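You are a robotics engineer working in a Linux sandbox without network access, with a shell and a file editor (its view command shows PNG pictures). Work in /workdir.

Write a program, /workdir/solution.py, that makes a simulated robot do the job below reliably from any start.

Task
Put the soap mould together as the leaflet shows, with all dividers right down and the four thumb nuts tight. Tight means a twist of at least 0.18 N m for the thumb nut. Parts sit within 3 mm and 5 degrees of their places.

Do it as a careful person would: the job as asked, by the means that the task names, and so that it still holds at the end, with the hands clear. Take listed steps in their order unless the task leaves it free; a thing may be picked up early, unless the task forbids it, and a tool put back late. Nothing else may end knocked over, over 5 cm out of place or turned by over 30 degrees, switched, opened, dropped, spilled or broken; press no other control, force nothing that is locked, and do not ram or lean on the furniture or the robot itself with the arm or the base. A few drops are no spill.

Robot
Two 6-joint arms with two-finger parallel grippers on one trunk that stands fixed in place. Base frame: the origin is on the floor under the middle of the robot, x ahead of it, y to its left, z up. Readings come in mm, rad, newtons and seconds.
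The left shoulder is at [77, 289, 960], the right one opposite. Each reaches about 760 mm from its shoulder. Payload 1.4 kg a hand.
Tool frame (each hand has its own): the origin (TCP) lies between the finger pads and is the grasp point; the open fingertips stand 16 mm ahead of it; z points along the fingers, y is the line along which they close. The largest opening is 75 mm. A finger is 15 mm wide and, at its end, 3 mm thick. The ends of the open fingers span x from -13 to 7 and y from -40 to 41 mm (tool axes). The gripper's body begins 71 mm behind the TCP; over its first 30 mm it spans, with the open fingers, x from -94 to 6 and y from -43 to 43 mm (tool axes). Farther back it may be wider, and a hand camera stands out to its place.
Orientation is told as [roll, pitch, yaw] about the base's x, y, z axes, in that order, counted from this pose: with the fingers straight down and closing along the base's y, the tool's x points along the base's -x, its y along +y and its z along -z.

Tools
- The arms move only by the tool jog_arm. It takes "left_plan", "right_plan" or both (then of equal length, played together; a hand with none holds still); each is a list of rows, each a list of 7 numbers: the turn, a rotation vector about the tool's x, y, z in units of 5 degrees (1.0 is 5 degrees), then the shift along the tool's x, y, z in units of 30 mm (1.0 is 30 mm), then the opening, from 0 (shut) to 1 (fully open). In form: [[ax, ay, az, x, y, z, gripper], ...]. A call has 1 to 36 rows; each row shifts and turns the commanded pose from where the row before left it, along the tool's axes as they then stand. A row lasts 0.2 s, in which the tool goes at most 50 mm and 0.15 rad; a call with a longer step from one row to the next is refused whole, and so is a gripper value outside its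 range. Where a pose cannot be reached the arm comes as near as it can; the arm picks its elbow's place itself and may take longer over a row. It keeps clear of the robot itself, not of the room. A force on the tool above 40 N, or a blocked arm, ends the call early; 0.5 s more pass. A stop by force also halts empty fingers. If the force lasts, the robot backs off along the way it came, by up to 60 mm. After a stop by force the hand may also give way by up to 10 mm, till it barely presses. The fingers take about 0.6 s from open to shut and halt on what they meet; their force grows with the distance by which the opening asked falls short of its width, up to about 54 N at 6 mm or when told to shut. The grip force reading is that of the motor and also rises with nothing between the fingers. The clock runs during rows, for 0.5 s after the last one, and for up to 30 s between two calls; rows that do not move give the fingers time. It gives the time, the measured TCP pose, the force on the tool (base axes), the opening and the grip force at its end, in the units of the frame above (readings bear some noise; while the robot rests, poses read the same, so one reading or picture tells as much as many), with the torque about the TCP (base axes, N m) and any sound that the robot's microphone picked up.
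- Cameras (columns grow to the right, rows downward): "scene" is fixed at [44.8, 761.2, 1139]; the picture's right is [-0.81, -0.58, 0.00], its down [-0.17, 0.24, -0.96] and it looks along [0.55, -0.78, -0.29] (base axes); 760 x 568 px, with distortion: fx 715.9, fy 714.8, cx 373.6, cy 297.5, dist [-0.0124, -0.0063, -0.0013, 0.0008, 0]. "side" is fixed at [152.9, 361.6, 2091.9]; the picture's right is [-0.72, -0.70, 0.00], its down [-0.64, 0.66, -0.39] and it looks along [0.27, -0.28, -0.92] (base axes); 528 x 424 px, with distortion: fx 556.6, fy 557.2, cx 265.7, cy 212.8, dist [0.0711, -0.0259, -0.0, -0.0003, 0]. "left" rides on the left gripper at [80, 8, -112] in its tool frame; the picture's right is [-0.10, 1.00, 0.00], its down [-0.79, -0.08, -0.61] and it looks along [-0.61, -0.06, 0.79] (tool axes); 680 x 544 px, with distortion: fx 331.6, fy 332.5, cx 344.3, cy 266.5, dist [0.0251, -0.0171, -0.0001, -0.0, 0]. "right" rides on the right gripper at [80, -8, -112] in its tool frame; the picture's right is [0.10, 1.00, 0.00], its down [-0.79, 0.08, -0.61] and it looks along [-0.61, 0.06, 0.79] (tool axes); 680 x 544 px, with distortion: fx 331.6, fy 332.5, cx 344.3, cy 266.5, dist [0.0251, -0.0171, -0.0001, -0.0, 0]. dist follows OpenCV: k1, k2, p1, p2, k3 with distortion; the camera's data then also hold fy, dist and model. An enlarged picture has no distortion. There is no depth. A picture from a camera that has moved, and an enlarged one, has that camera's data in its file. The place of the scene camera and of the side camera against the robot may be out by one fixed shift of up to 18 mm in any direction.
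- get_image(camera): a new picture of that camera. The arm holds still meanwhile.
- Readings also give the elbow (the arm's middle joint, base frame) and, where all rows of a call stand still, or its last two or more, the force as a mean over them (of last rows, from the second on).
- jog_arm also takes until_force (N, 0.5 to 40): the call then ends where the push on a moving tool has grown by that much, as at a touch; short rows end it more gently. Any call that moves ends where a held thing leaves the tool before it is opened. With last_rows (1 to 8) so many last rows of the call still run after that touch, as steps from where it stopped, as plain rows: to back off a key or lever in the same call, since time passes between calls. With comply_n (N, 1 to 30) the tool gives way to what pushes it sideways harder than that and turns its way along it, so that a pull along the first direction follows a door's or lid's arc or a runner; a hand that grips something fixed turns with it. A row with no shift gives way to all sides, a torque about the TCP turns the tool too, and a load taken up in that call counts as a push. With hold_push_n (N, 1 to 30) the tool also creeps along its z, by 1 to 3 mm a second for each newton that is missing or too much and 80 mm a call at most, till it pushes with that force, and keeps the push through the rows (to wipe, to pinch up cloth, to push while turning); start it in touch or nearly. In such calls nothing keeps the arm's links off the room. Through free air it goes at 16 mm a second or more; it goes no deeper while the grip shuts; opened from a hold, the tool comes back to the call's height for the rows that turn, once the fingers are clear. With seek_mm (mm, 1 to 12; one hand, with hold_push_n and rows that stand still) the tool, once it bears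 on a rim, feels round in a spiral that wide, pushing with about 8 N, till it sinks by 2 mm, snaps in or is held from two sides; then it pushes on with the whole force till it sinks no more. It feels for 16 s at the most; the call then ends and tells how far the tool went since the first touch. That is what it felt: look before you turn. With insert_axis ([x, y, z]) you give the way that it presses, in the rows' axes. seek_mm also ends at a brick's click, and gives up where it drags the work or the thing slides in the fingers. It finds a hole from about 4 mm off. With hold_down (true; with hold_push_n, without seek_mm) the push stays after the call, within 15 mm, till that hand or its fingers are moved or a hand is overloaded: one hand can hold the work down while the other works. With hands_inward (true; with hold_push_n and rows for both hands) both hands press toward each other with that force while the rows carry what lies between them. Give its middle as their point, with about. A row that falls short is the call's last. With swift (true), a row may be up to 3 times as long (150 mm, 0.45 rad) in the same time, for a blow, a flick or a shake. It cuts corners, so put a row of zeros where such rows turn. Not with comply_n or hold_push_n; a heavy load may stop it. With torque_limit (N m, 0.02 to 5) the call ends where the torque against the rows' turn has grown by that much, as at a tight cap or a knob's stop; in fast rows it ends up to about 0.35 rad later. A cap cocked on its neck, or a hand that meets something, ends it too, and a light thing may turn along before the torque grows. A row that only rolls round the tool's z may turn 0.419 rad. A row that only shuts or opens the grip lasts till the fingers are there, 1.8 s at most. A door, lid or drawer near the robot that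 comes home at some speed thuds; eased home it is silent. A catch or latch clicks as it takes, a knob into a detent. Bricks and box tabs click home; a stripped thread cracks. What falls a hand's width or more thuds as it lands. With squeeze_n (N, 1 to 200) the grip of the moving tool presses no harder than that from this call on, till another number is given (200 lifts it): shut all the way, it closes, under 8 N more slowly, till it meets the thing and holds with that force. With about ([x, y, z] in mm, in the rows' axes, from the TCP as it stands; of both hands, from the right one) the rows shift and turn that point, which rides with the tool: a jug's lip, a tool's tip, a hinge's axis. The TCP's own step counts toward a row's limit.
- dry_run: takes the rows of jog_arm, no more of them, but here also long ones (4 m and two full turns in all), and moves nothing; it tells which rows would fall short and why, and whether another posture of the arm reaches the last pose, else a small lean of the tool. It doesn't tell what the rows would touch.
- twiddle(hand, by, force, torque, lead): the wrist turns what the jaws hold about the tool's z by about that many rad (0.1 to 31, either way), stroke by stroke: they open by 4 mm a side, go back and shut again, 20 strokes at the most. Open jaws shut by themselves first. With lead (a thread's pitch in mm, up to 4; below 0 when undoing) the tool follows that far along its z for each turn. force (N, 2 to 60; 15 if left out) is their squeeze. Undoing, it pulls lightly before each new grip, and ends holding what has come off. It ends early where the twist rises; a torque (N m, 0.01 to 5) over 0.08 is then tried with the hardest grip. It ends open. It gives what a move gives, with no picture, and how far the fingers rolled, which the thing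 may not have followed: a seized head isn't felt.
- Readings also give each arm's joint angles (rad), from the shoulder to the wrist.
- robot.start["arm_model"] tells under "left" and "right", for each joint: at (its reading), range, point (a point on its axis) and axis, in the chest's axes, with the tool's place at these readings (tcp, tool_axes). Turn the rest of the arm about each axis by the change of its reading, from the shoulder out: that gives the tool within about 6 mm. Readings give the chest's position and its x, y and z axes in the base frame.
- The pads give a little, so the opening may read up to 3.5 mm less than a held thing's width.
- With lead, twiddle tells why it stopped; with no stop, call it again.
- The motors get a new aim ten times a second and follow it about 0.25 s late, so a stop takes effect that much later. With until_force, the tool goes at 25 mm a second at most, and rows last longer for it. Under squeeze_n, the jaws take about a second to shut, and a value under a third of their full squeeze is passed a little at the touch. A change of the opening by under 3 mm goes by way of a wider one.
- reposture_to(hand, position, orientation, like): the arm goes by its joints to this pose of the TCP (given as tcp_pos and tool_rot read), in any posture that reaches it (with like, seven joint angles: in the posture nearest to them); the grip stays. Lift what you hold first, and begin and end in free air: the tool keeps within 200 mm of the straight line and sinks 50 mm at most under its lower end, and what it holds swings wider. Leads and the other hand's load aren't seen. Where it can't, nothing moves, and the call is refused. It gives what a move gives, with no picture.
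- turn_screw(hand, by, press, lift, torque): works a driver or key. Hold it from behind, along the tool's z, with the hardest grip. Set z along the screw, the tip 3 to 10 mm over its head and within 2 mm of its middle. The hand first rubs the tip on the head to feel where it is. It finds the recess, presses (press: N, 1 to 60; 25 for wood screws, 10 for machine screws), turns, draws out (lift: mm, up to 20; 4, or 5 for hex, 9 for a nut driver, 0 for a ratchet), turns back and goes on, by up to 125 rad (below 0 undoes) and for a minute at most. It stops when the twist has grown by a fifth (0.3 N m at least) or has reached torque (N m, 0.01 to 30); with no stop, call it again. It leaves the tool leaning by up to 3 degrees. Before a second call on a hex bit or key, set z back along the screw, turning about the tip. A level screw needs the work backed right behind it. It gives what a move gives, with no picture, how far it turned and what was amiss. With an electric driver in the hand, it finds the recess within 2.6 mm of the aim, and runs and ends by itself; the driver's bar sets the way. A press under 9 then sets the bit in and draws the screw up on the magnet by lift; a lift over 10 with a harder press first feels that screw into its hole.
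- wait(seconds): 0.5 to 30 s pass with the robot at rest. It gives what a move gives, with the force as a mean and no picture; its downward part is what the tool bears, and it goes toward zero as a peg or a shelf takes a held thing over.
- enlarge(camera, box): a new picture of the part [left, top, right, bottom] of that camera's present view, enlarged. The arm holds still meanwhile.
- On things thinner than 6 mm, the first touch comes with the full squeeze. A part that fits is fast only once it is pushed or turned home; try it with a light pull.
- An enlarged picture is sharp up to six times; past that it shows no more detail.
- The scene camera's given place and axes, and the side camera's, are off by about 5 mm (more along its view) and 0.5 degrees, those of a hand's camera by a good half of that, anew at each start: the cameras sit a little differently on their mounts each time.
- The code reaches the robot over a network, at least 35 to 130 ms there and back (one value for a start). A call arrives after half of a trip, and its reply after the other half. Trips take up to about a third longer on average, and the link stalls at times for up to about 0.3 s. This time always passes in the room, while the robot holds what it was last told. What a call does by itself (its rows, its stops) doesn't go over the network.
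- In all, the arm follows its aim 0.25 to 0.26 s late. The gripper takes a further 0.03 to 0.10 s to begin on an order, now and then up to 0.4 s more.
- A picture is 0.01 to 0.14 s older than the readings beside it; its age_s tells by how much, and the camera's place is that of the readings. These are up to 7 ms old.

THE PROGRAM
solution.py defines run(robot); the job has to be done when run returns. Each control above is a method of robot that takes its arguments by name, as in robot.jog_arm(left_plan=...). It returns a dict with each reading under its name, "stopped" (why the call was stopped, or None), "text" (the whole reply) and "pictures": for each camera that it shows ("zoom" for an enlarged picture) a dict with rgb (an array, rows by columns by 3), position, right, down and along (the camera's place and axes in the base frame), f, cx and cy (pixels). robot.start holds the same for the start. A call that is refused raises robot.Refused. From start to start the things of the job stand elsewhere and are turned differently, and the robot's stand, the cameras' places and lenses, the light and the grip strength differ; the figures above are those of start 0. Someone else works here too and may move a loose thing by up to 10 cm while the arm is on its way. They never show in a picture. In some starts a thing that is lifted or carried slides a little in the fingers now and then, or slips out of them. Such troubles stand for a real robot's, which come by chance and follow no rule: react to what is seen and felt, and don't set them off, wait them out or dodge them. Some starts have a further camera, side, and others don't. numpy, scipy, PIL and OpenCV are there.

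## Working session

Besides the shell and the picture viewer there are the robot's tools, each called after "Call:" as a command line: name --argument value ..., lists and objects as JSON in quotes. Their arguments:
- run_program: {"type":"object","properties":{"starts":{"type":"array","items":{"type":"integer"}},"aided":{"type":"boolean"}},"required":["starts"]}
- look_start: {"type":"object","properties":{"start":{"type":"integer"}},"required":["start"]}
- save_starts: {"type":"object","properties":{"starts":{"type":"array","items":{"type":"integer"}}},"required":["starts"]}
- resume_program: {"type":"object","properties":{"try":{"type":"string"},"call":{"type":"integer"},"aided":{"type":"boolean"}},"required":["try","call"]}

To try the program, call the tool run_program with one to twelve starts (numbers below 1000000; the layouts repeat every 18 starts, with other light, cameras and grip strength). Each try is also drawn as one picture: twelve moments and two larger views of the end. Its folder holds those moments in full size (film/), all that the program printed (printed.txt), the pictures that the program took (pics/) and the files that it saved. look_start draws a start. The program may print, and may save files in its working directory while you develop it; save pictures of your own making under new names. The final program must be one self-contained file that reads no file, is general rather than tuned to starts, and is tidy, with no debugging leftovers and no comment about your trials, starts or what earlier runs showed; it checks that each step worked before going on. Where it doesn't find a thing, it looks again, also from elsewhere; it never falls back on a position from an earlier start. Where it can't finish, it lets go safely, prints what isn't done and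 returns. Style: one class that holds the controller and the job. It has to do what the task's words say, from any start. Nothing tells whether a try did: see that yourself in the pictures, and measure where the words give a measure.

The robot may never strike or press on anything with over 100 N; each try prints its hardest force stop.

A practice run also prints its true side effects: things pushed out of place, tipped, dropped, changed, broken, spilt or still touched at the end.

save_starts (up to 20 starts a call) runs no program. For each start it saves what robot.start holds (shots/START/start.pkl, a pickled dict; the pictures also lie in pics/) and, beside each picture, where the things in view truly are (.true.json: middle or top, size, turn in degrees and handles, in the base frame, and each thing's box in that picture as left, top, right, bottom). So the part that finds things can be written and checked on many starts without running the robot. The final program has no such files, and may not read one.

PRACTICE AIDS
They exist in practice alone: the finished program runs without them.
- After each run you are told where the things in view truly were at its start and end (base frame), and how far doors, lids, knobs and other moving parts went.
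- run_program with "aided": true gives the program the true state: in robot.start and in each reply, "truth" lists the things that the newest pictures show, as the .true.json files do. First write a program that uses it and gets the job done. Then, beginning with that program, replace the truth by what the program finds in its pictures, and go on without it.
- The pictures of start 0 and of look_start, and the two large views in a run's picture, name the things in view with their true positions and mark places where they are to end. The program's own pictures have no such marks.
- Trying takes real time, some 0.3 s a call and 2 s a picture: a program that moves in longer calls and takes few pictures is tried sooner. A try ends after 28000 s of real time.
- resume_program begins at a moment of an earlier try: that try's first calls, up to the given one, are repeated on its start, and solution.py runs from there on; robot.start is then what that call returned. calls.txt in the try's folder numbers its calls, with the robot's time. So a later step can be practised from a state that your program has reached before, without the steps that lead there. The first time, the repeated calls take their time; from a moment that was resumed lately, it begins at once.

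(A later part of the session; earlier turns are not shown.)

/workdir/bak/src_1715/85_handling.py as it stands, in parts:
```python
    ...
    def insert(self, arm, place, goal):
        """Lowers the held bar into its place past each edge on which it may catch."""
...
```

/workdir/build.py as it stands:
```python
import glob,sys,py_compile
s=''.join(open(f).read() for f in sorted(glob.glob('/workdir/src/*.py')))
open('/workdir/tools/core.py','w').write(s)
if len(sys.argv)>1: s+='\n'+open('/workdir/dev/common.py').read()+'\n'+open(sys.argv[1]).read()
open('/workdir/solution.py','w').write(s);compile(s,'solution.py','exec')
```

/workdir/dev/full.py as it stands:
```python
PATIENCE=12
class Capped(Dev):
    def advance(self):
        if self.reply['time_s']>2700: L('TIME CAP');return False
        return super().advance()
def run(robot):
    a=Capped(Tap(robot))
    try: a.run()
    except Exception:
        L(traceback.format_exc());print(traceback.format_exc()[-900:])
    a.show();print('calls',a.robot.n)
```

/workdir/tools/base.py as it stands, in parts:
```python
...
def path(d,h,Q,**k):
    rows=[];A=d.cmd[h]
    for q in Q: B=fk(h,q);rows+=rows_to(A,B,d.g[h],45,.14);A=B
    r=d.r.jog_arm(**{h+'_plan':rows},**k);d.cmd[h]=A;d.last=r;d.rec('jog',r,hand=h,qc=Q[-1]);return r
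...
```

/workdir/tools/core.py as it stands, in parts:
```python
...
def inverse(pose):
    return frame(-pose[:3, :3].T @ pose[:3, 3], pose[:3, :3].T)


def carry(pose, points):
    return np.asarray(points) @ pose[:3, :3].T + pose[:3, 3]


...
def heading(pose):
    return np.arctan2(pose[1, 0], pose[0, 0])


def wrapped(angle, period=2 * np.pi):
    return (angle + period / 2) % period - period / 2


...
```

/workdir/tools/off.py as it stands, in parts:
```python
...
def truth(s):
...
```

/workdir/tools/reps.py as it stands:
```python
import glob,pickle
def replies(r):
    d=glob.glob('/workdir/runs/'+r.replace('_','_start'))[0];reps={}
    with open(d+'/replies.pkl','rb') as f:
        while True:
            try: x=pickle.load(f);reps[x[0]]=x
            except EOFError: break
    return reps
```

```bash
cd /workdir; cat tools/t47.py; python3 - <<'EOF'
import sys;sys.path.insert(0,'/workdir/tools')
from off import *
for s in range(18):
    tr=truth(s);B=tr[0][1]
    print(s,'board',B[:2,3].round(),' | '.join('%s(%4.0f,%4.0f) y%4.0f t%2d b(%4.0f,%4.0f)'%(k[:2],*T[:2,3],np.degrees(wrapped(heading(T)-heading(B),np.pi)),tilt,*carry(inverse(B),T[:3,3])[:2]) for k,T,tilt in tr if k in('side','long divider')))
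EOF
```

```text
import sys,glob;sys.path.insert(0,'/workdir/tools')
from reps import replies
import numpy as np
for d in sorted(glob.glob('/workdir/runs/%s_start*'%sys.argv[1])):
    r=d.split('/')[-1].replace('start','');R=replies(r);L=open(d+'/log.txt').read().split('\n')
    ns=[n for n,x in R.items() if x[2].get('squeeze_n')==int(sys.argv[2]) and R[n+1][2].get('squeeze_n')!=int(sys.argv[2])]
    for n in ns:
        plan=[l for l in L if ' plan ' in l and int(l.split()[0])<n][-1].split()
        h='left' if 'left_plan' in R[n][2] else 'right'
        print(r,n,' '.join(plan[3:8]),plan[-1][:5],np.round(R[n][3][h+'_tcp_pos']).astype(int),'roll/pitch',np.round(R[n][3][h+'_tool_rot'][:2],2),'elbow',R[n][3][h+'_joint angles'][3])
        print('     ',' | '.join('%s w%.1f F%s%s'%(np.round(np.subtract(R[k][3][h+'_tcp_pos'],R[n][3][h+'_tcp_pos'])).astype(int),R[k][3][h+'_gripper_width'],np.round(R[k][3][h+'_force']).astype(int),'STOP'*bool(R[k][3]['stopped'])) for k in range(n,n+6) if R[k][1]=='jog_arm'))
0 board [554.  26.] lo( 530, 321) y   0 t 0 b(-295, -19) | si( 590, 322) y   0 t 0 b(-295,  41) | si( 650, 323) y   0 t 0 b(-295, 101)
1 board [506.  78.] lo( 486, 373) y   0 t 0 b(-295, -20) | si( 546, 373) y   0 t 0 b(-295,  40) | si( 680, 426) y -31 t 4 b(-348, 174)
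2 board [506. -22.] lo( 486, 273) y   0 t 0 b(-295, -20) | si( 546, 273) y   0 t 0 b(-295,  40) | si( 703, 225) y -81 t 2 b(-247, 197)
3 board [547.  39.] lo( 531, 335) y   0 t 0 b(-296, -21) | si( 481, 409) y   2 t 0 b(-369, -72) | si( 728, 307) y -86 t 2 b(-271, 176)
4 board [495. -29.] lo( 472, 266) y   0 t 0 b(-295, -18) | si( 532, 266) y   0 t 0 b(-294,  42) | si( 672, 319) y -19 t93 b(-345, 183)
5 board [506.  28.] lo( 486, 323) y   0 t 0 b(-295, -20) | si( 546, 323) y   0 t 0 b(-295,  40) | si( 606, 323) y   0 t 0 b(-295, 100)
6 board [455.  70.] lo( 438, 365) y   0 t 0 b(-295, -22) | si( 498, 365) y   0 t 0 b(-296,  38) | si( 618, 424) y  28 t 5 b(-357, 157)
7 board [501. -61.] lo( 476, 233) y   0 t 0 b(-294, -20) | si( 536, 234) y   0 t 0 b(-294,  40) | si( 619, 310) y -14 t 0 b(-369, 124)
8 board [506.  78.] lo( 486, 373) y   0 t 0 b(-295, -20) | si( 546, 373) y   0 t 0 b(-295,  40) | si( 715, 411) y -49 t 2 b(-333, 209)
9 board [463.  77.] lo( 443, 372) y   0 t 0 b(-295, -20) | si( 302, 291) y   7 t 0 b(-214,-161) | si( 587, 387) y  68 t 0 b(-310, 124)
10 board [449.  79.] lo( 425, 373) y   0 t 0 b(-294, -19) | si( 485, 374) y   0 t 0 b(-294,  41) | si( 545, 375) y   0 t 0 b(-294, 101)
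11 board [510.  -4.] lo( 493, 291) y   0 t 0 b(-295, -22) | si( 459, 296) y   4 t 0 b(-299, -56) | si( 682, 322) y -26 t 4 b(-329, 166)
12 board [456. -22.] lo( 436, 273) y   0 t 0 b(-295, -20) | si( 496, 273) y   0 t 0 b(-295,  40) | si( 685, 331) y -49 t 2 b(-353, 229)
13 board [554.   5.] lo( 528, 300) y   0 t 0 b(-295, -21) | si( 504, 305) y   1 t 0 b(-301, -45) | si( 588, 301) y   0 t 0 b(-295,  39)
14 board [457.  91.] lo( 436, 386) y   0 t 0 b(-295, -21) | si( 496, 386) y   0 t 0 b(-295,  39) | si( 556, 386) y   0 t 0 b(-295,  99)
15 board [544.  86.] lo( 524, 381) y   0 t 0 b(-295, -20) | si( 584, 382) y   0 t 0 b(-296,  40) | si( 708, 438) y   2 t 0 b(-352, 164)
16 board [456.  78.] lo( 436, 373) y   0 t 0 b(-295, -20) | si( 496, 373) y   0 t 0 b(-295,  40) | si( 650, 408) y  44 t 3 b(-330, 194)
17 board [506.  78.] lo( 486, 373) y   0 t 0 b(-295, -20) | si( 350, 322) y  -1 t 0 b(-244,-156) | si( 647, 433) y -50 t 4 b(-355, 141)
```

```bash
cd /workdir; wc -l src/* dev/full.py dev/common.py build.py; cat src/10_geometry*
```

```text
   566 src/10_geometry.py
   156 src/20_state.py
   218 src/30_vision.py
   232 src/40_finding.py
   209 src/50_motion.py
   104 src/60_survey.py
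    91 src/70_base.py
   165 src/80_planning.py
   173 src/85_handling.py
   177 src/86_fitting.py
   133 src/87_nuts.py
   160 src/90_job.py
    11 dev/full.py
    72 dev/common.py
     5 build.py
  2472 total
"""Puts the soap mould together with two soft arms and their hand cameras.

One Kalman filter holds the errors of both arms and the poses of all parts. Every picture
refines it by fitting the parts' known edges, so that the hands can be placed relative to the
parts far better than their readings allow. Lengths are in mm and angles in rad.
"""
import contextlib
import itertools

import cv2
import numpy as np
from scipy.interpolate import interp1d
from scipy.linalg import block_diag
from scipy.spatial import ConvexHull, KDTree
from scipy.spatial.transform import Rotation

X, Y, Z = np.eye(3)
PIVOT = np.array([450.0, 0.0, 780.0])  # small motions are written as twists about this point


class Record:
    """A plain bundle of named values."""

    def __init__(self, **values):
        vars(self).update(values)


TUNE = Record(sample=1.5, px=0.3, mm=0.2, dilate=1.0, extra=1.0, final=1.6)
# ---------------------------------------------------------------------------- rigid motions

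def turn(axis, angle):
    x, y, z = axis
    cross = np.array([[0, -z, y], [z, 0, -x], [-y, x, 0]])
    return np.eye(3) + np.sin(angle) * cross + (1 - np.cos(angle)) * cross @ cross


def frame(position=(0, 0, 0), rotation=np.eye(3)):
    pose = np.eye(4)
    pose[:3, :3], pose[:3, 3] = rotation, position
    return pose


def inverse(pose):
    return frame(-pose[:3, :3].T @ pose[:3, 3], pose[:3, :3].T)


def carry(pose, points):
    return np.asarray(points) @ pose[:3, :3].T + pose[:3, 3]


def shifted(pose, by):
    return frame(by) @ pose


def stepped(pose, step):
    """The pose after a shift and a turn, both given in its own axes."""
    return pose @ frame(step[:3], Rotation.from_rotvec(step[3:]).as_matrix())


def step_between(start, end):
    change = inverse(start) @ end
    return np.r_[change[:3, 3], Rotation.from_matrix(change[:3, :3]).as_rotvec()]


def twist_of_step(pose):
    """The matrix that turns a small step in the pose's own axes into a twist."""
    rotation = pose[:3, :3]
    lever = np.cross(pose[:3, 3] - PIVOT, rotation.T).T
    return np.block([[rotation, lever], [np.zeros((3, 3)), rotation]])


def unit(vectors):
    return vectors / (np.linalg.norm(vectors, axis=-1, keepdims=True) + 1e-12)


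def heading(pose):
    return np.arctan2(pose[1, 0], pose[0, 0])


def wrapped(angle, period=2 * np.pi):
    return (angle + period / 2) % period - period / 2


# ---------------------------------------------------------------------------- the arms

DOWN = np.diag([-1.0, 1.0, -1.0])  # the tool's axes at roll = pitch = yaw = 0
WRIST_TO_TCP = np.array([44.0, 0.0, 166.3])
UPPER_ARM, FOREARM, WRIST = 264.0, np.array([245.0, 0.0, 60.0]), 74.0
JOINTS = [0, 1, 3, 4, 5, 6]  # the readings that belong to moving joints
LOWEST = np.array([-2.58, -0.62, 0.42, -1.535, 0.035, -2.059])
HIGHEST = np.array([3.0, 2.059, 3.05, 1.535, 3.106, 2.059])
LINK_MASSES = np.array([1.47, 0.98, 0.47, 0.4, 0.9])
STIFFNESS = np.array([80, 80, 80, 10, 10, 10]) * 1000.0  # N mm per rad
LAG = np.array([[5.5, 22, 12, 13, 13, 12], [-5.5, -31, -18, -11, -13, -12]]) / 1000  # forth, back
WOBBLE = np.array([1.0, 1.2, 1.5, 2.0, 2.0, 2.0]) / 1000
STEP = np.array([0.9, 0.6, 0.6, 1.0, 1.5, 2.0]) / 1000  # smaller moves aren't worth making
LEVERS = np.array([420, 420, 330, 260, 240, 240])  # about how far each joint moves hand and load
OPENING = 75.0
LONGEST_ROW = np.array([46, 0.144])  # shift and turn

# How the joints may leave the straight way after its start and before its end: raised, or at random.
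RAISINGS = np.array(sorted(itertools.product((0, 0.1, 0.2, 0.35), repeat=2), key=sum))
DETOURS = np.vstack([RAISINGS[..., None] * [0, -1, 0, 1, 0, 0],
                     (np.random.default_rng(0).random((90, 2, 3)) - [0, 0, 0.5])
                     @ [[0, -0.6, 0, 0.6, 0, 0], [0, -0.7, 0.7, 0, 0, 0], [0.7, 0, 0, 0, 0, 0.7]]])


def tool_pose(position, roll_pitch_yaw):
    return frame(position, Rotation.from_euler('xyz', roll_pitch_yaw).as_matrix() @ DOWN)


def chain(side, q):
    """The tool's pose and each joint's point and axis; side is 1 on the left, -1 on the right."""
    swing = turn(Z, -side * q[0])
    pitched = swing @ turn(Y, q[1] + q[2] + q[3] - np.pi)
    rolled = pitched @ turn(X, side * (q[4] - np.pi / 2))
    root = np.array([60.0, 300.0 * side, 960.0])
    shoulder = root + 20 * swing[:, 0]
    elbow = shoulder + swing @ turn(Y, q[1]) @ (UPPER_ARM * Z)
    wrist = elbow + swing @ turn(Y, q[1] + q[2] - np.pi / 2) @ FOREARM
    hand = wrist - WRIST * pitched[:, 2]
    rotation = rolled @ turn(Z, side * q[5]) @ DOWN
    points = np.array([root, shoulder, elbow, wrist, hand, hand])
    axes = np.array([-side * Z, *[swing[:, 1]] * 3, side * pitched[:, 0], side * rolled[:, 2]])
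    return frame(hand + rotation @ WRIST_TO_TCP, rotation), points, axes


def joints_for(side, pose):
    """The joint angles for a pose or an array of poses; NaN where the arm is too short."""
    hand = pose[..., :3, 3] - pose[..., :3, :3] @ WRIST_TO_TCP - [60, 300 * side, 960]
    x, y, z = np.moveaxis(hand, -1, 0)
    east, north, up = np.moveaxis(pose[..., :3, :3] @ DOWN, (-2, -1), (0, 1))
    swing = np.arctan2(y, x)
    ahead, across = (np.cos(swing) * a + np.sin(swing) * b for a, b in ((east, north), (north, -east)))
    pitch, roll = np.arctan2(ahead[2], up[2]), np.arcsin(np.clip(-across[2], -1, 1))
    out, height = np.hypot(x, y) - 20 + WRIST * np.sin(pitch), z + WRIST * np.cos(pitch)
    span, forearm = np.hypot(out, height), np.linalg.norm(FOREARM)
    span = np.where((150 < span) & (span < UPPER_ARM + forearm), span, np.nan)
    bend = np.arccos((span ** 2 - UPPER_ARM ** 2 - forearm ** 2) / (2 * UPPER_ARM * forearm))
    shoulder = np.arctan2(out, height) - np.arctan2(forearm * np.sin(bend),
                                                    UPPER_ARM + forearm * np.cos(bend))
    elbow = bend + np.arctan2(FOREARM[2], FOREARM[0])
    return np.stack([-side * swing, shoulder, elbow, pitch + np.pi - shoulder - elbow,
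                     side * roll + np.pi / 2, side * np.arctan2(across[0], across[1])], -1)


def jacobian(points, axes, about):
    return np.vstack([np.cross(axes, about - points).T, axes.T])


def gravity_torques(pose, points, axes):
    centres = np.vstack([(points[1:4] + points[2:5]) / 2, points[4], carry(pose, [-44, 0, -100])])
    weights = -9.81e-3 * LINK_MASSES[:, None] * Z
    return np.array([0.0] + [axes[j] @ np.cross(centres[j - 1:] - points[j], weights[j - 1:]).sum(0)
                             for j in range(1, 6)])


def friction_scale(side, q):
    """The shoulder's friction grows with the weight that it bears."""
    return np.r_[1, (gravity_torques(*chain(side, q))[1] + 2) / 12.2, np.ones(4)]


def corners(low, high):
    return np.array(list(itertools.product(*zip(low, high))), float)


def finger_piece(*levels):
    return np.array([(x, y, z) for z, back, thickness in levels
                     for x in (back, 7) for y in (0, thickness)], float)


# Convex pieces in the tool's axes; a finger's y counts outward from its pad.
FINGER = [finger_piece((16, -8, 3), (0, -17, 5)), finger_piece((0, -17, 5), (-30, -46, 16)),
          finger_piece((-30, -46, 16), (-58, -94, 24), (-71, -94, 24))]
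PALM = corners((-94, -48, -101), (7, 48, -66))
MOTOR = corners((-80, -32, -250), (-10, 32, -101))
CAMERA = corners((64, -26, -150), (116, 26, -106))
FINGER_PLANES, BODY_PLANES = ([np.unique(ConvexHull(piece).equations.round(6), axis=0) for piece in group]
                              for group in (FINGER, (PALM, MOTOR, CAMERA)))


def distance(points, pieces):
    """About how far the nearest of the points is from convex pieces given by their planes."""
    return min((points @ planes[:, :3].T + planes[:, 3]).max(1).min(initial=999) for planes in pieces)


def box_distance(points, boxes):
    return np.maximum(boxes[:, :1] - points, points - boxes[:, 1:]).max(2).min(initial=999)


def between(start, end, share):
    """The pose that lies this share of the straight way from start to end."""
    return stepped(start, share * step_between(start, end))


def eased(count):
    """Shares of a way that begin and end gently."""
    return (1 - np.cos(np.linspace(0, np.pi, int(np.ceil(count)) + 2)[1:])) / 2


# ---------------------------------------------------------------------------- the kit

TABLE, BOARD, PLATE = 740.0, 746.0, 15.5  # heights of table and board, thickness of the base
STUDS = np.array([(121, 82), (-121, 82), (-121, -82), (121, -82)], float)
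STUD_TOP, WALL_TOP, DIVIDER_TOP = 49.5, 40.0, 56.0  # above the base
# On the board: each rack's middle, how far its pegs stand from that, and the bar's thickness.
RACKS = [(-295, -20, 83.1, 5), (-295, 40, 83.1, 12), (-295, 100, 83.1, 12),
         (-240, -100, 42.5, 5), (240, -100, 42.5, 5)]
PEGS = [(along + a * spacing, across + b * (thickness / 2 + 4.3))
        for along, across, spacing, thickness in RACKS for a in (-1, 1) for b in (-1, 1)]
WEIGHTS = {'end': 1.0, 'side': 0.55, 'long divider': 0.6, 'short divider': 0.3, 'nut': 0.15}  # N

# In the board's axes (x to the right, y away from the robot): the leaflet's easel, the wall
# and its window's sill.
LEAFLET = np.array([(x, 155 + 0.72 * z, z) for x in range(-235, 226, 10) for z in range(0, 271, 10)])
WALL, SILL = 570.0, 535.0

# Mean and spread of (log brightness, log red/green, log blue/green) against the board's colour.
COLOURS = {
    'board': ((-0.08, 0, 0), (0.24, 0.028, 0.035)),
    'table': ((0.3, 0.08, -0.01), (0.22, 0.025, 0.03)),
    'white': ((0.45, 0.04, 0.05), (0.24, 0.03, 0.04)),
    'pine': ((-0.1, 0.28, -0.31), (0.32, 0.05, 0.08)),
    'brown': ((-0.7, 0.41, -0.33), (0.28, 0.07, 0.11)),
    'teal': ((0.05, -0.26, 0.05), (0.28, 0.07, 0.04)),
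    'black': ((-1.05, 0.13, -0.07), (0.35, 0.05, 0.06)),
    'brass': ((-0.8, 0.3, -1.05), (0.5, 0.12, 0.35)),
    'steel': ((-0.15, 0.18, -0.15), (0.4, 0.06, 0.09))}
CLASSES = list(COLOURS)


def prism_edges(outline, low, high, bevel, axes=np.eye(3)):
    """Edges as (start, end, one face's normal, the other's, bevel) of an extruded outline."""
    outline = np.c_[outline, np.zeros(len(outline))]
    normals = unit(np.cross(np.roll(outline, -1, 0) - outline, Z))
    edges = []
    for i, (start, end) in enumerate(zip(outline, np.roll(outline, -1, 0))):
        edges.append((start + high * Z, end + high * Z, normals[i], Z))
        edges.append((start + low * Z, end + low * Z, normals[i], -Z))
        if np.cross(normals[i - 1], normals[i])[2] > 0:
            edges.append((start + low * Z, start + high * Z, normals[i - 1], normals[i]))
    return [(*(axes @ vector for vector in edge), bevel) for edge in edges]


def mark_edges(outline, height, way=1):
    """The edges of a patch (or, running clockwise, of a hole) in a face that looks up or down."""
    outline = np.c_[outline, np.full(len(outline), height)]
    return [(start, end, way * Z, way * Z, 0) for start, end in zip(outline, np.roll(outline, -1, 0))]


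def rod_edges(radius, centre, low, high):
    return prism_edges(circle(radius, centre, 12), low, high, 0)[2::3]


def circle(radius, centre=(0, 0), count=16):
    angles = np.arange(count) * 2 * np.pi / count
    return centre + radius * (1 + 3.3 / count ** 2) * np.c_[np.cos(angles), np.sin(angles)]


def oblong(length, width, notches=()):
    """The outline of a rectangle with notches (place, width, depth) in its +y side."""
    a, b = length / 2, width / 2
    outline = [(-a, -b), (a, -b), (a, b)]
    for x, gap, depth in sorted(notches, reverse=True):
        outline += [(x + gap / 2, b), (x + gap / 2, b - depth), (x - gap / 2, b - depth),
                    (x - gap / 2, b)]
    return np.array(outline + [(-a, b)])


def box_skin(low, high, spacing):
    """Points all over the surface of a box."""
    steps = [np.linspace(a, b, int(np.ceil((b - a) / spacing)) + 1) for a, b in zip(low, high)]
    grid = np.stack(np.meshgrid(*steps), -1).reshape(-1, 3)
    return grid[((grid == low) | (grid == high)).any(1)]


def make_shape(painted, boxes, bounds):
    """A part's model: samples along its coloured edges, boxes that fill it and a box around it."""
    rows = []
    for colour, edges in painted:
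        for start, end, first, second, bevel in edges:
            length = np.linalg.norm(end - start)
            count = int(np.clip(round(length / 3), 1, 70))
            spread = ((np.arange(count) + 0.5) / count - 0.5) * max(0.3, 1 - 2 / length)
            centres = (start + end) / 2 + spread[:, None] * (end - start)
            centres -= bevel * (first + second) / (1 + first @ second)
            same = np.r_[unit(end - start), first, second, bevel, CLASSES.index(colour), len(rows)]
            rows.append(np.c_[centres, np.tile(same, (count, 1))])
    rows, bounds = np.vstack(rows), np.array(bounds, float)
    facing = (rows[:, 6:9] * rows[:, 9:12]).sum(1)
    return Record(colour=painted[0][0], centres=rows[:, :3], along=rows[:, 3:6], first=rows[:, 6:9],
                  second=rows[:, 9:12], bevel=rows[:, 12], colours=rows[:, 13].astype(int),
                  segments=rows[:, 14], mark=facing > 0.999, sharp=facing < 0.5, boxes=np.array(boxes, float),
                  bounds=bounds, size=bounds[1] - bounds[0], corners=corners(*bounds),
                  skin=box_skin(*bounds, 5))


def bar_shape(colour, length, width, depth, notches, bevel, axes=np.eye(3), holes=()):
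    a, b, c = length / 2, width / 2, depth / 2
    cuts = [-a] + [x + way * gap / 2 for x, gap, _ in sorted(notches) for way in (-1, 1)] + [a]
    boxes = [((-a, -b, -c), (a, b - notches[0][2], c))]
    boxes += [((start, -b, -c), (end, b, c)) for start, end in zip(cuts[::2], cuts[1::2])]
    turned = np.sort(np.array([((-a, -b, -c), (a, b, c)), *boxes]) @ axes.T, 1)
    edges = prism_edges(oblong(length, width, notches), -c, c, bevel, axes)
    for x, way in itertools.product(holes, (1, -1)):
        edges += mark_edges(circle(3.8, (x, 0), 8)[::-1], way * c, way)
    return make_shape([(colour, edges)], turned[1:], turned[0])


def kit_shapes():
    """Bars have x along them, z upward and their grooves in the +y face."""
    plate, board = ((-140, -100, -PLATE), (140, 100, 0)), ((-430, -140, -6), (430, 140, 0))
    studs = [((x - 2.2, y - 2.2, 0), (x + 2.2, y + 2.2, STUD_TOP)) for x, y in STUDS]
    rods = [edge for stud in STUDS for size in ((3, 3, 37), (2.85, 40, 48.5))
            for edge in rod_edges(size[0], stud, *size[1:])]
    pegs = [((x - 5, y - 4, 0), (x + 5, y + 4, 18)) for x, y in PEGS]
    knob = [((-a, -b, -3.7), (a, b, 8.5)) for a, b in ((11.8, 4.5), (8.9, 8.9), (4.5, 11.8))]
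    posts = [edge for peg in PEGS for edge in prism_edges(oblong(10, 8) + peg, 0, 18, 0.7)]
    shapes = {
        'board': make_shape([('board', prism_edges(oblong(860, 280), -6, 0, 1)), ('pine', posts)],
                            [board, *pegs], board),
        'base': make_shape([('pine', prism_edges(oblong(280, 200), -PLATE, 0, 1.3)),
                            ('white', mark_edges(oblong(218, 107.2), 0.5)), ('steel', rods)],
                           [plate, *studs], plate),
        'end': bar_shape('brown', 190, 22, 40, [(-60.6, 13.1, 6), (0, 6, 6), (60.6, 13.1, 6)], 0.6,
                         holes=(-82, 82)),
        'side': bar_shape('pine', 231, 12, 40, [(-37.5, 6, 5), (37.5, 6, 5)], 0.5),
        'long divider': bar_shape('white', 231, 56, 5, [(-37.5, 6, 28), (37.5, 6, 28)], 0.4,
                                  turn(X, np.pi / 2)),
        'short divider': bar_shape('teal', 118, 56, 5, [(0, 6.1, 29)], 0.4, turn(X, -np.pi / 2)),
        'nut': make_shape([('black', prism_edges(circle(12.75, count=20), -3.7, 8.5, 0)
                            + mark_edges(circle(3.15, count=8)[::-1], 8.5)),
                           ('brass', prism_edges(circle(8), -8.5, -3.7, 0))],
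                          [*knob, ((-6, -6, -8.5), (6, 6, 0))], ((-13, -13, -8.5), (13, 13, 8.5)))}
    for name in ('board', 'base'):
        shapes[name].skin = np.vstack([box_skin(*box, 6) for box in shapes[name].boxes[1:]])
    nut = shapes['nut']
    nut.corners = np.vstack([np.c_[circle(radius, count=10), np.full(10, height)]
                             for radius, height in ((12.5, 8.5), (12.5, -3.7), (7.8, -8.5))])
    nut.skin = np.vstack([nut.corners, 8.5 * Z])
    for name, shape in shapes.items():  # the edges by which a part differs from itself turned over
        shape.flip = frame(4.8 * Z * (name == 'nut'), turn(X, np.pi))
        shape.detail = KDTree(shape.centres).query(carry(shape.flip, shape.centres))[0] > 2.2
    return shapes


SHAPES = kit_shapes()

# The leaflet's order, with each part's places on the base.
PLACES = {
    'end': [frame((121 * way, 0, 20), turn(Z, way * np.pi / 2)) for way in (1, -1)],
    'side': [frame((0, -60.4, 20)), frame((0, 60.4, 20), turn(Z, np.pi))],
    'long divider': [frame((0, 0, 28))],
    'short divider': [frame((37.5 * way, 0, 28), turn(Z, np.pi / 2)) for way in (1, -1)],
    'nut': [frame((x, y, WALL_TOP + 8.5)) for x, y in STUDS]}
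GUIDES = {'side': 'end', 'long divider': 'end', 'short divider': 'side'}


def stage(gate, lifts, along=0.0, matters=(0, 0, 0)):
    """A step of a part's way in.

    It names the height of an edge on which the part may catch, how high each of its two feet is to
    be over that edge, a shift along the part, and which errors (see BIASES) would make it catch.
    """
    return Record(gate=gate, lifts=np.add(gate, lifts), along=along, matters=np.array(matters))


# Long bars go in one foot first; between grooves, that foot then makes room for the other.
BETWEEN_ENDS = [stage(WALL_TOP, (9, 18), -1.3), stage(WALL_TOP, (-6, 3), -1.3, (0, 1, 0)),
                stage(WALL_TOP, (-14, -6), 1.3, (0, 0, 1))]
STAGES = {
    'end': [stage(STUD_TOP, (9, 18)), stage(STUD_TOP, (-6, 3), 0, (1, 1, 0)),
            stage(STUD_TOP, (-14, -6), 0, (0.5, 0, 1))],
    'side': BETWEEN_ENDS, 'long divider': BETWEEN_ENDS,
    'short divider': [stage(DIVIDER_TOP, (9, 9)), stage(DIVIDER_TOP, (-7, -7), 0, (1, 0, 0)),
                      stage(WALL_TOP, (-7, -7), 0, (0, 0.7, 0.7)), stage(28, (-7, -7), 0, (0, 0.7, 0.7))],
    'nut': [stage(STUD_TOP - WALL_TOP, (9, 9)), stage(STUD_TOP - WALL_TOP, (-7, -7), 0, (1, 0.7, 0.7))]}
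SLIDES = [(5, 0, 0), (-5, 0, 0), (0, 5, 0), (0, -5, 0), (0, 0, 0.1), (0, 0, -0.1)]  # in the fingers
NUT_OPENING, TIGHT = 37.0, 0.29  # mm; N m, well over the least twist that counts as tight
# Errors that the pictures may have about a bar: along it, and across it at either foot.
BIASES = np.random.default_rng(0).standard_t(5, (1500, 3)) @ [[0.8, 0, 0], [0, 0.8, 0.8], [0, 0.4, -0.4]]
PATIENCE = 25  # setbacks
SEARCH_ORDER = ['short divider', 'long divider', 'side', 'end', 'nut']

SYMMETRIES = {kind: np.array([frame(rotation=turn(axis, 2 * np.pi * k / count)) for k in range(count)])
              for kind, axis, count in [('end', Y, 2), ('side', Y, 2), ('long divider', Z, 2),
                                        ('short divider', Z, 2), ('nut', Z, 18)]}

# Joint readings, alike for both arms, from which the hands look over the table.
OUTLOOKS = [joints_for(1, tool_pose(position, np.radians(angles))) for position, angles in [
    ((330, 130, 1040), (0, -15, -15)), ((370, 110, 970), (-15, -12, 25)),
    ((420, 370, 1020), (0, -20, 10)), ((290, 360, 1000), (0, 5, 35)),
    ((380, 190, 960), (0, -5, -60)), ((400, 250, 990), (-12, -12, 50))]]
SEARCHES = [(0, 1, 2, 3), (4, 5, 2, 0)]
MEETINGS = np.array([tool_pose(position, np.radians(angles)) for position in itertools.product(
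    (330, 400), (-70, 0, 70), (930,)) for angles in itertools.product(
    range(-80, 81, 20), range(-80, 81, 20), range(-100, 101, 25))])  # where a hand offers a part
PARKED = {name: joints_for(1, tool_pose((280, aside, 1010), np.radians((0, -10, 0))))
          for name, aside in (('left', 420), ('right', 360))}


def hand_gap(points, width):
    """The gap between points, given in the tool's axes, and a hand that is open this wide."""
    near = points[np.all((points > (-150, -110, -290)) & (points < (160, 110, 60)), 1)]
    low = near[near[:, 2] > -110]
    return min(distance(near, BODY_PLANES),
               distance(np.c_[low[:, 0], abs(low[:, 1]) - width / 2, low[:, 2]], FINGER_PLANES))


def hand_skin(width):
    """Points all over a hand that is open this wide."""
    finger = np.vstack([np.linspace(a, b, 5) for piece in FINGER for a, b in itertools.combinations(piece, 2)])
    finger = np.unique((finger / 2).round() * 2, axis=0) + width / 2 * Y
    return np.vstack([finger, finger * [1, -1, 1], *[box_skin(box[0], box[-1], 20) for box in (PALM, MOTOR, CAMERA)]])


def nut_holds():
    for about, lean in itertools.product(SYMMETRIES['nut'], np.radians(np.arange(-180, 180, 15))):
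        room = 7.5 - 8 * abs(np.sin(lean))  # under the fingertips while the nut stands upright
        beyond = np.clip(room / np.cos(lean), 3, 6.5) if np.cos(lean) > 0.6 else 6.5
        pad = about @ frame(2.5 * Z, turn(Y, lean) @ DOWN) @ frame((beyond - 8) * Z)
        yield pad, 25, 2 * min(abs(lean + 0.26), abs(abs(lean) - np.pi) + 0.5), lean


def bar_holds(kind):
    shape = SHAPES[kind]
    places = {'end': (0, 18, 36, 80), 'side': (0, 18, 56, 76, 98), 'long divider': (0, 18, 58, 80, 98),
              'short divider': (0, 26, 34)}[kind]
    for family, (quarter, along, half, lean) in enumerate(itertools.product(
            range(4), sorted({way * x for x in places for way in (1, -1)}), (0, 1),
            np.radians(np.arange(-48, 49, 12)))):
        width, height = shape.size[[1 + quarter % 2, 2 - quarter % 2]]
        deepest = height - min(2, height / 5) - 8 * np.cos(lean) - 8 * abs(np.sin(lean))
        for depth in (13, 7, 2) if height > 30 else (deepest, deepest - height / 4):
            pad = frame(rotation=turn(X, quarter * np.pi / 2)) @ frame(
                (along, 0, height / 2 - depth), turn(Y, lean) @ turn(Z, half * np.pi) @ DOWN)
            if distance(carry(inverse(pad), shape.skin[::7]) + 8 * Z, BODY_PLANES) > 6:
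                cost = abs(along) / 50 + 1.5 * abs(lean) + (min(13, deepest) - depth) ** 2 / 80
                yield pad, width, cost, family


def holds_of(kind):
    """The ways to hold a part, as the tool's poses in the part's axes.

    Where the arm is too short for a bar, the hand comes at it askew, and the shutting fingers set it
    straight: one that stands is rolled about its length, one that lies is swung round on the table.
    """
    pads, widths, costs, families = map(np.array, zip(*(nut_holds() if kind == 'nut' else bar_holds(kind))))
    skews = np.radians(np.arange(-42, 43, 6) if kind != 'nut' else [0])
    axes = np.where(widths[:, None] > 30, np.cross(X, pads[:, :3, 1]), X)
    skewed = np.repeat(pads[:, None], len(skews), 1)
    for index, skew in enumerate(skews):
        skewed[:, index, :3, :3] = Rotation.from_rotvec(skew * axes).as_matrix() @ pads[:, :3, :3]
    excess = (widths[:, None] + 14 * abs(np.sin(skews))) / np.cos(skews) - widths[:, None]
    upright = (SYMMETRIES[kind][:, None] @ pads)[..., 2, 2].min(0) < (0.55 if kind == 'nut' else -0.55)
    unsure = 1 + 1.5 * (abs(pads[:, 0, 3]) < 50) + (abs(pads[:, 2, 3]) - SHAPES[kind].size[2] / 2 + 13) / 4
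    return Record(tools=pads @ frame(-8 * Z), upright=upright, unsure=unsure, families=families, widths=widths, costs=costs, skewed=skewed @ frame(-8 * Z),
                  excess=excess, skew_costs=np.where(widths[:, None] + excess < OPENING - 9, 4 * abs(skews), np.inf))


HOLDS = {kind: holds_of(kind) for kind in PLACES}
REGRIP = 2.0  # the cost of putting a part down on its way, against that of awkward holds


def resting(kind, x, y, floor, angle=0.0, lying=0):
    """The poses in which a part may rest on a level face, the likeliest first."""
    if kind == 'nut':
        turns = [np.eye(3), turn(X, np.pi)]
        turns += [turn(Z, k * np.pi / 4) @ turn(X, tilt) for tilt in (0.76, np.pi / 2) for k in range(8)]
    else:
        turns = [turn(Z, angle) @ turn(X, (lying + half) * np.pi / 2) for half in (0, 2)]
    return [frame((x, y, floor - (SHAPES[kind].corners @ each[2]).min()), each) for each in turns]


def cheapest(costs, count):
    """The indices of the lowest finite costs in an array."""
    finite = np.flatnonzero(np.isfinite(costs))
    order = finite[np.argsort(costs.flat[finite], kind='stable')[:count]]
    return order if costs.ndim == 1 else zip(*np.unravel_index(order, costs.shape))


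# ---------------------------------------------------------------------------- pictures

CELL, PLAN_CORNER, PLAN_CELLS = 2.5, np.array([200.0, -640.0]), (272, 512)  # the table from above


def colour_features(rgb):
    logs = np.log(np.asarray(rgb, np.float32) + 4)
    return np.stack([logs.mean(-1), logs[..., 0] - logs[..., 1], logs[..., 2] - logs[..., 1]], -1)


def likeness(features, classes, shade=1.0):
    """How well colour features suit the given classes, from 0 to 1; shade excuses darkness."""
    means, spreads = np.array(list(COLOURS.values()), np.float32).transpose(1, 0, 2)
    misses = (features - means[classes]) / spreads[classes]
    misses[misses[..., 0] < 0] /= np.float32([shade, shade ** 0.5, shade ** 0.5])
    return np.exp(-0.2 * np.square(misses).sum(-1))


def pixels(view, camera_points):
    depth = np.maximum(camera_points[..., 2:], 1)
    return camera_points[..., :2] / depth * view.focal + view.centre


def sample(image, places, border=cv2.BORDER_REPLICATE):
    """The image's values at a 2-D array of pixel places."""
    return cv2.remap(image, places.astype(np.float32), None, cv2.INTER_LINEAR, borderMode=border)


def contour(shape, eye):
    """A shape's edge points as seen from eye, their outward normals and which of them show."""
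    sight = unit(eye - shape.centres)
    first, second = (sight * shape.first).sum(1), (sight * shape.second).sum(1)
    middle, outward = unit(shape.first + shape.second), unit(np.cross(shape.along, sight))
    outward *= np.where((outward * middle).sum(1) < 0, -1, 1)[:, None]
    outward[shape.mark] = np.cross(shape.along[shape.mark], Z)
    outline = (first > 0) != (second > 0)
    crease = (first > 0.12) & (second > 0.12) & (shape.mark | shape.sharp)
    points = shape.centres + shape.bevel[:, None] * np.where(outline[:, None], outward, middle)
    return points, outward, outline, crease


def hidden(points, eye, solids):
    """Which of the points lie behind one of the solids, each given as (pose, boxes)."""
    behind = np.zeros(len(points), bool)
    for pose, boxes in solids:
        back = inverse(pose)
        local = carry(back, points).astype(np.float32)
        slowness = 1 / (unit(carry(back, eye) - local) + 1e-7).astype(np.float32)
        near = (boxes[:, :1].astype(np.float32) + 0.3 - local) * slowness
        far = (boxes[:, 1:].astype(np.float32) - 0.3 - local) * slowness
        enter, leave = np.minimum(near, far).max(2), np.maximum(near, far).min(2)
        behind |= ((enter < leave) & (leave > 0.5)).any(0)
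    return behind



def footprint(length, width, angle, radius):
    """A rectangle's share of each cell of a square patch of the plan."""
    x, y = np.mgrid[-radius:radius + 1, -radius:radius + 1] * CELL
    along, across = x * np.cos(angle) + y * np.sin(angle), y * np.cos(angle) - x * np.sin(angle)
    inside = np.minimum(length / 2 - abs(along), width / 2 - abs(across))
    return np.clip(inside / CELL + 0.5, 0, 1).astype(np.float32)


def correlate(plan, weights):
    return cv2.filter2D(plan, -1, weights / weights.sum(), borderType=cv2.BORDER_CONSTANT)


def peaks(rate, angles, count, apart):
    """The best (score, x, y, angle), no two close together; rate gives an angle's plan of scores."""
    best, turned, found = np.full(PLAN_CELLS, -1, np.float32), np.zeros(PLAN_CELLS), []
    for angle in angles:
        scores = rate(angle)
        turned[scores > best] = angle
        best = np.maximum(best, scores)
    for _ in range(count):
        cell = np.unravel_index(best.argmax(), best.shape)
        angle = turned[cell]
        found.append((best[cell], *(PLAN_CORNER + CELL * np.array(cell)), angle))
        near = cv2.boxPoints((tuple(map(float, cell[::-1])), (apart[1] / CELL, apart[0] / CELL),
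                              -np.degrees(angle)))
        cv2.fillConvexPoly(best, near.round().astype(np.int32), -1)
    return found
```

```bash
cd /workdir; cat src/85_handling*
```

```text
    # ------------------------------------------------------------------------ picking up and putting down

    def confirm(self, arm, part):
        """Looks at a part from close by, or else searches for it; tells whether it lies as was thought."""
        pose, nut = self.pose(part), part.name == 'nut'
        self.loosen(part, [2, 2, 1, 0.05, 0.05, 0] if nut else [0.7, 0.7, 0.2, 0.01, 0.003, 0.01])
        view = self.look(arm, pose[:3, 3] + corners((-45, -45, 0), (45, 45, 0)) if nut else None)
        share, count = self.reconsider(part, view) if nut else view.seen[part]
        if share < 0.87 and abs(shift := self.best_shift(part, [view])) > 3:
            self.restart(part, self.pose(part) @ frame(shift * X))
            share, count = self.agreement(self.fit([view], [part]), part)
        if share < 0.6 or count < 10:
            part.known, part.place = False, None
            self.find_part(part, [self.look(arm)])
            raise Setback('the %s is not where it was' % part.name)
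        part.doubted, change = False, step_between(pose, self.pose(part))
        return np.linalg.norm(change[:3]) < 12 and np.linalg.norm(change[3:5 if nut else 6]) < (0.4 if nut else 0.15)

    def reconsider(self, nut, view):
        """Tries every way in which a nut may rest on a close view; gives how well the best agrees."""
        pose = self.pose(nut)
        floor = self.floor(pose[:3, 3])[0]
        trials = [self.trial(nut, [view], each) for each in [pose, *resting('nut', *pose[:2, 3], floor)]]
        self.note('reconsider', np.array([trial.merit for trial in trials]), np.array([np.degrees(np.arccos(trial.pose[2, 2])) for trial in trials]).astype(int))
        best = max(trials, key=lambda trial: trial.merit)
        if best.merit < trials[0].merit + 0.03 or best.pose[:3, 2] @ trials[0].pose[:3, 2] > 0.97:
            best = trials[0]
        self.restart(nut, best.pose)
        if best.pose[2, 2] > 0.99 and abs(best.pose[2, 3] - floor - 8.5) < 4:
            level = frame([*best.pose[:2, 3], floor + 8.5], turn(Z, heading(best.pose)))
            self.impose(nut, None, level, [9, 9, 0.4, 0.01, 0.01, 1])
        return self.agreement(self.fit([view], [nut]), nut)

    def in_hand(self, arm, pose, slide, swivel):
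        """Sets the held part's pose, which the pads fix but for a slide and a turn between them."""
        part, closing = arm.holding, np.eye(3)[abs(pose[1, :3]).argmax()]
        spread = np.r_[np.where(closing, 0.5, slide), np.where(closing, swivel, 0.02)]
        if part.name == 'nut':
            spread = np.r_[[min(slide, 1.5)] * 3, swivel, swivel, 0.001]
        self.put(part, arm, arm.T @ pose, spread)

    def check_hold(self, arm):
        if abs(arm.width - arm.take.width) > (3 if arm.take.width < 8 else 4.5):
            raise Setback('the %s has slipped' % arm.holding.name)

    def unrack(self, arm, pose):
        """Frees a bar held askew, which would jam if lifted: raises one end, then draws it out."""
        part, cloud, start = arm.holding, self.obstacles(arm, [self.board]), arm.T
        length, _, height = part.shape.size
        ways = []
        for along in (pose[:3, 0], -pose[:3, 0]):
            heel = frame(pose[:3, 3] - length / 2 * along - height / 2 * Z)
            tilted = heel @ frame(rotation=turn(np.cross(along, Z), 0.19)) @ inverse(heel) @ start
            drawn = shifted(tilted, 66 * along)
            gap = self.clearance(drawn, arm.width, cloud, (part.shape, inverse(start) @ shifted(pose, 8 * Z)))
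            overhang = max(0, (pose[:3, 3] - start[:3, 3]) @ along - 8)
            cost = self.strain(arm, tilted, drawn, shifted(drawn, 30 * Z)) - min(gap, 5) + overhang / 4
            ways.append((cost, along, tilted, drawn))
        _, along, tilted, drawn = min(ways, key=lambda way: way[0])
        for goal in (tilted, drawn):
            try:
                self.line(arm, goal, 7)
            except Stop:  # the robot takes a bar that rolls straight for one that slips out
                if arm.width < arm.take.width - 3:
                    raise
                self.line(arm, goal, 7)
        short = (drawn[:3, 3] - arm.T[:3, 3]) @ along
        if short > 7:
            self.shove(arm, min(short, 20) * along)

    def grasp(self, take, goal, squeeze=200):
        """Goes in from a hover, shuts the fingers and tells whether they met the part."""
        arm = take.arm
        for attempt in range(3):
            if attempt:
                self.line(arm, goal @ frame(-45 * Z), 14)
            self.line(arm, goal @ frame(-26 * Z), 5, learn=0.8)
            miss = abs(step_between(arm.T, goal)[:2])
            if np.all(miss < (2.5, 1.5)):
                break
        if np.any(miss > (6, 4)):
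            raise Setback('the hand does not get to the %s' % take.part.name)
        self.line(arm, goal, 6, learn=0.6)
        self.grip(arm, 0, squeeze)
        self.note('gripped', arm.width, step_between(goal, arm.T))
        if not max(-4.5, 2 - take.width) < arm.width - take.width < min(take.width / 8 + 0.6, 3) + take.excess:
            self.withdraw(arm, take.opening)
            return False
        arm.holding, arm.take = take.part, take
        self.in_hand(arm, shifted(inverse(take.hold), step_between(arm.T, goal)[:3] * [1, 0, 1]), 2.5, 0.05)
        return True

    @contextlib.contextmanager
    def trying(self, take):
        """Notes a hold as a poor one unless what is done with it succeeds."""
        self.misses.append(self.pose(take.part) @ take.on_part)
        yield
        self.misses.pop()

    def pick(self, take):
        arm, part, hover = take.arm, take.part, take.on_part @ frame(-45 * Z)
        self.park(self.other(arm))
        arm.opening = take.opening
        with self.trying(take):
            self.travel(arm, self.pose(part) @ hover)
        for again in (False, True):
            if not self.confirm(arm, part):
                raise Setback('the %s lies otherwise than it seemed to' % part.name)
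            if again or np.linalg.norm(step_between(arm.T, self.pose(part) @ hover)[:2]) < 8:
                break
            self.line(arm, self.pose(part) @ hover, 8)
        part.done = part.parent is self.base and part.name != 'nut' and self.sits(part)
        if not part.done:
            with self.trying(take):
                self.lift(arm, part, take)

    def lift(self, arm, part, take):
        pose, jammed = self.pose(part), take.excess > 0 and self.in_rack(part) is not None
        if self.clearance(pose @ take.on_part, take.opening, self.obstacles(arm, [part])) < 0.5:
            raise Setback('something stands too near the %s' % part.name)
        goal = shifted(pose @ take.on_part, -1.5 * (take.width > 45) * Z)  # a flat divider is thin
        if not self.grasp(take, goal, 5 if jammed else 200):
            part.known, part.place = False, None
            raise Setback('the hand missed the %s' % part.name)
        rise, part.place = 36 if part.place is None else 66, None
        if jammed:
            self.unrack(arm, pose)
            self.grip(arm, 0, 200)
        self.rise(arm, rise)
        self.loosen(self.ground, [1, 1, 0, 0, 0, 0.002])
        self.check_hold(arm)

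    def rise(self, arm, height):
        """Lifts the hand, drawing it in as far as the arm's reach and the wall ask for."""
        inward = unit((arm.links[0] - arm.T[:3, 3]) * [1, 1, 0])
        leftward = np.clip(5 - self.wall_gap(arm.T, carry(arm.T, CAMERA)), 0, 40) * Y
        goals = [shifted(arm.T, height * (Z + share * inward) + leftward) for share in (0, 0.3, 0.7, 1.5)]
        self.line(arm, next((goal for goal in goals if self.strain(arm, goal) < np.inf), goals[0]), 12)

    def withdraw(self, arm, opening):
        arm.holding = None
        self.grip(arm, min(opening, OPENING))
        self.line(arm, arm.T @ frame(-45 * Z), 14)

    def set_down(self, arm, spot, opening):
        part = arm.holding
        self.travel(arm, shifted(spot, 28 * Z) @ inverse(part.T))
        self.check_hold(arm)
        self.line(arm, shifted(spot, -2 * Z) @ inverse(part.T), 7)
        if np.linalg.norm(self.pose(part)[:3, 3] - spot[:3, 3]) > 10:
            raise Setback('the %s does not come down' % part.name)
        pose = frame([*self.pose(part)[:2, 3], spot[2, 3]], spot[:3, :3])
        self.put(part, self.ground, pose, [4, 2, 0.5, 0.01, 0.01, 0.03])
        self.withdraw(arm, opening)
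        self.confirm(arm, part)

    def hand_over(self, giver, pose, take):
        """Offers the held part at a pose in the air, where the other hand takes it."""
        part, taker = giver.holding, take.arm
        self.travel(giver, pose @ inverse(part.T))
        taker.opening = take.opening
        self.travel(taker, self.pose(part) @ take.hold @ frame(-50 * Z))
        self.check_hold(giver)
        self.in_hand(giver, part.T, 4, 0.07)
        share, count = self.look(taker, parts=[part]).seen[part]
        self.look(giver, parts=[part])
        self.save('offer')
        if share < 0.45 or count < 8 or not self.grasp(take, self.pose(part) @ take.hold):
            raise Setback('the %s could not be handed over' % part.name)
        self.withdraw(giver, giver.width + 12)
        self.park(giver)
        self.check_hold(taker)
```

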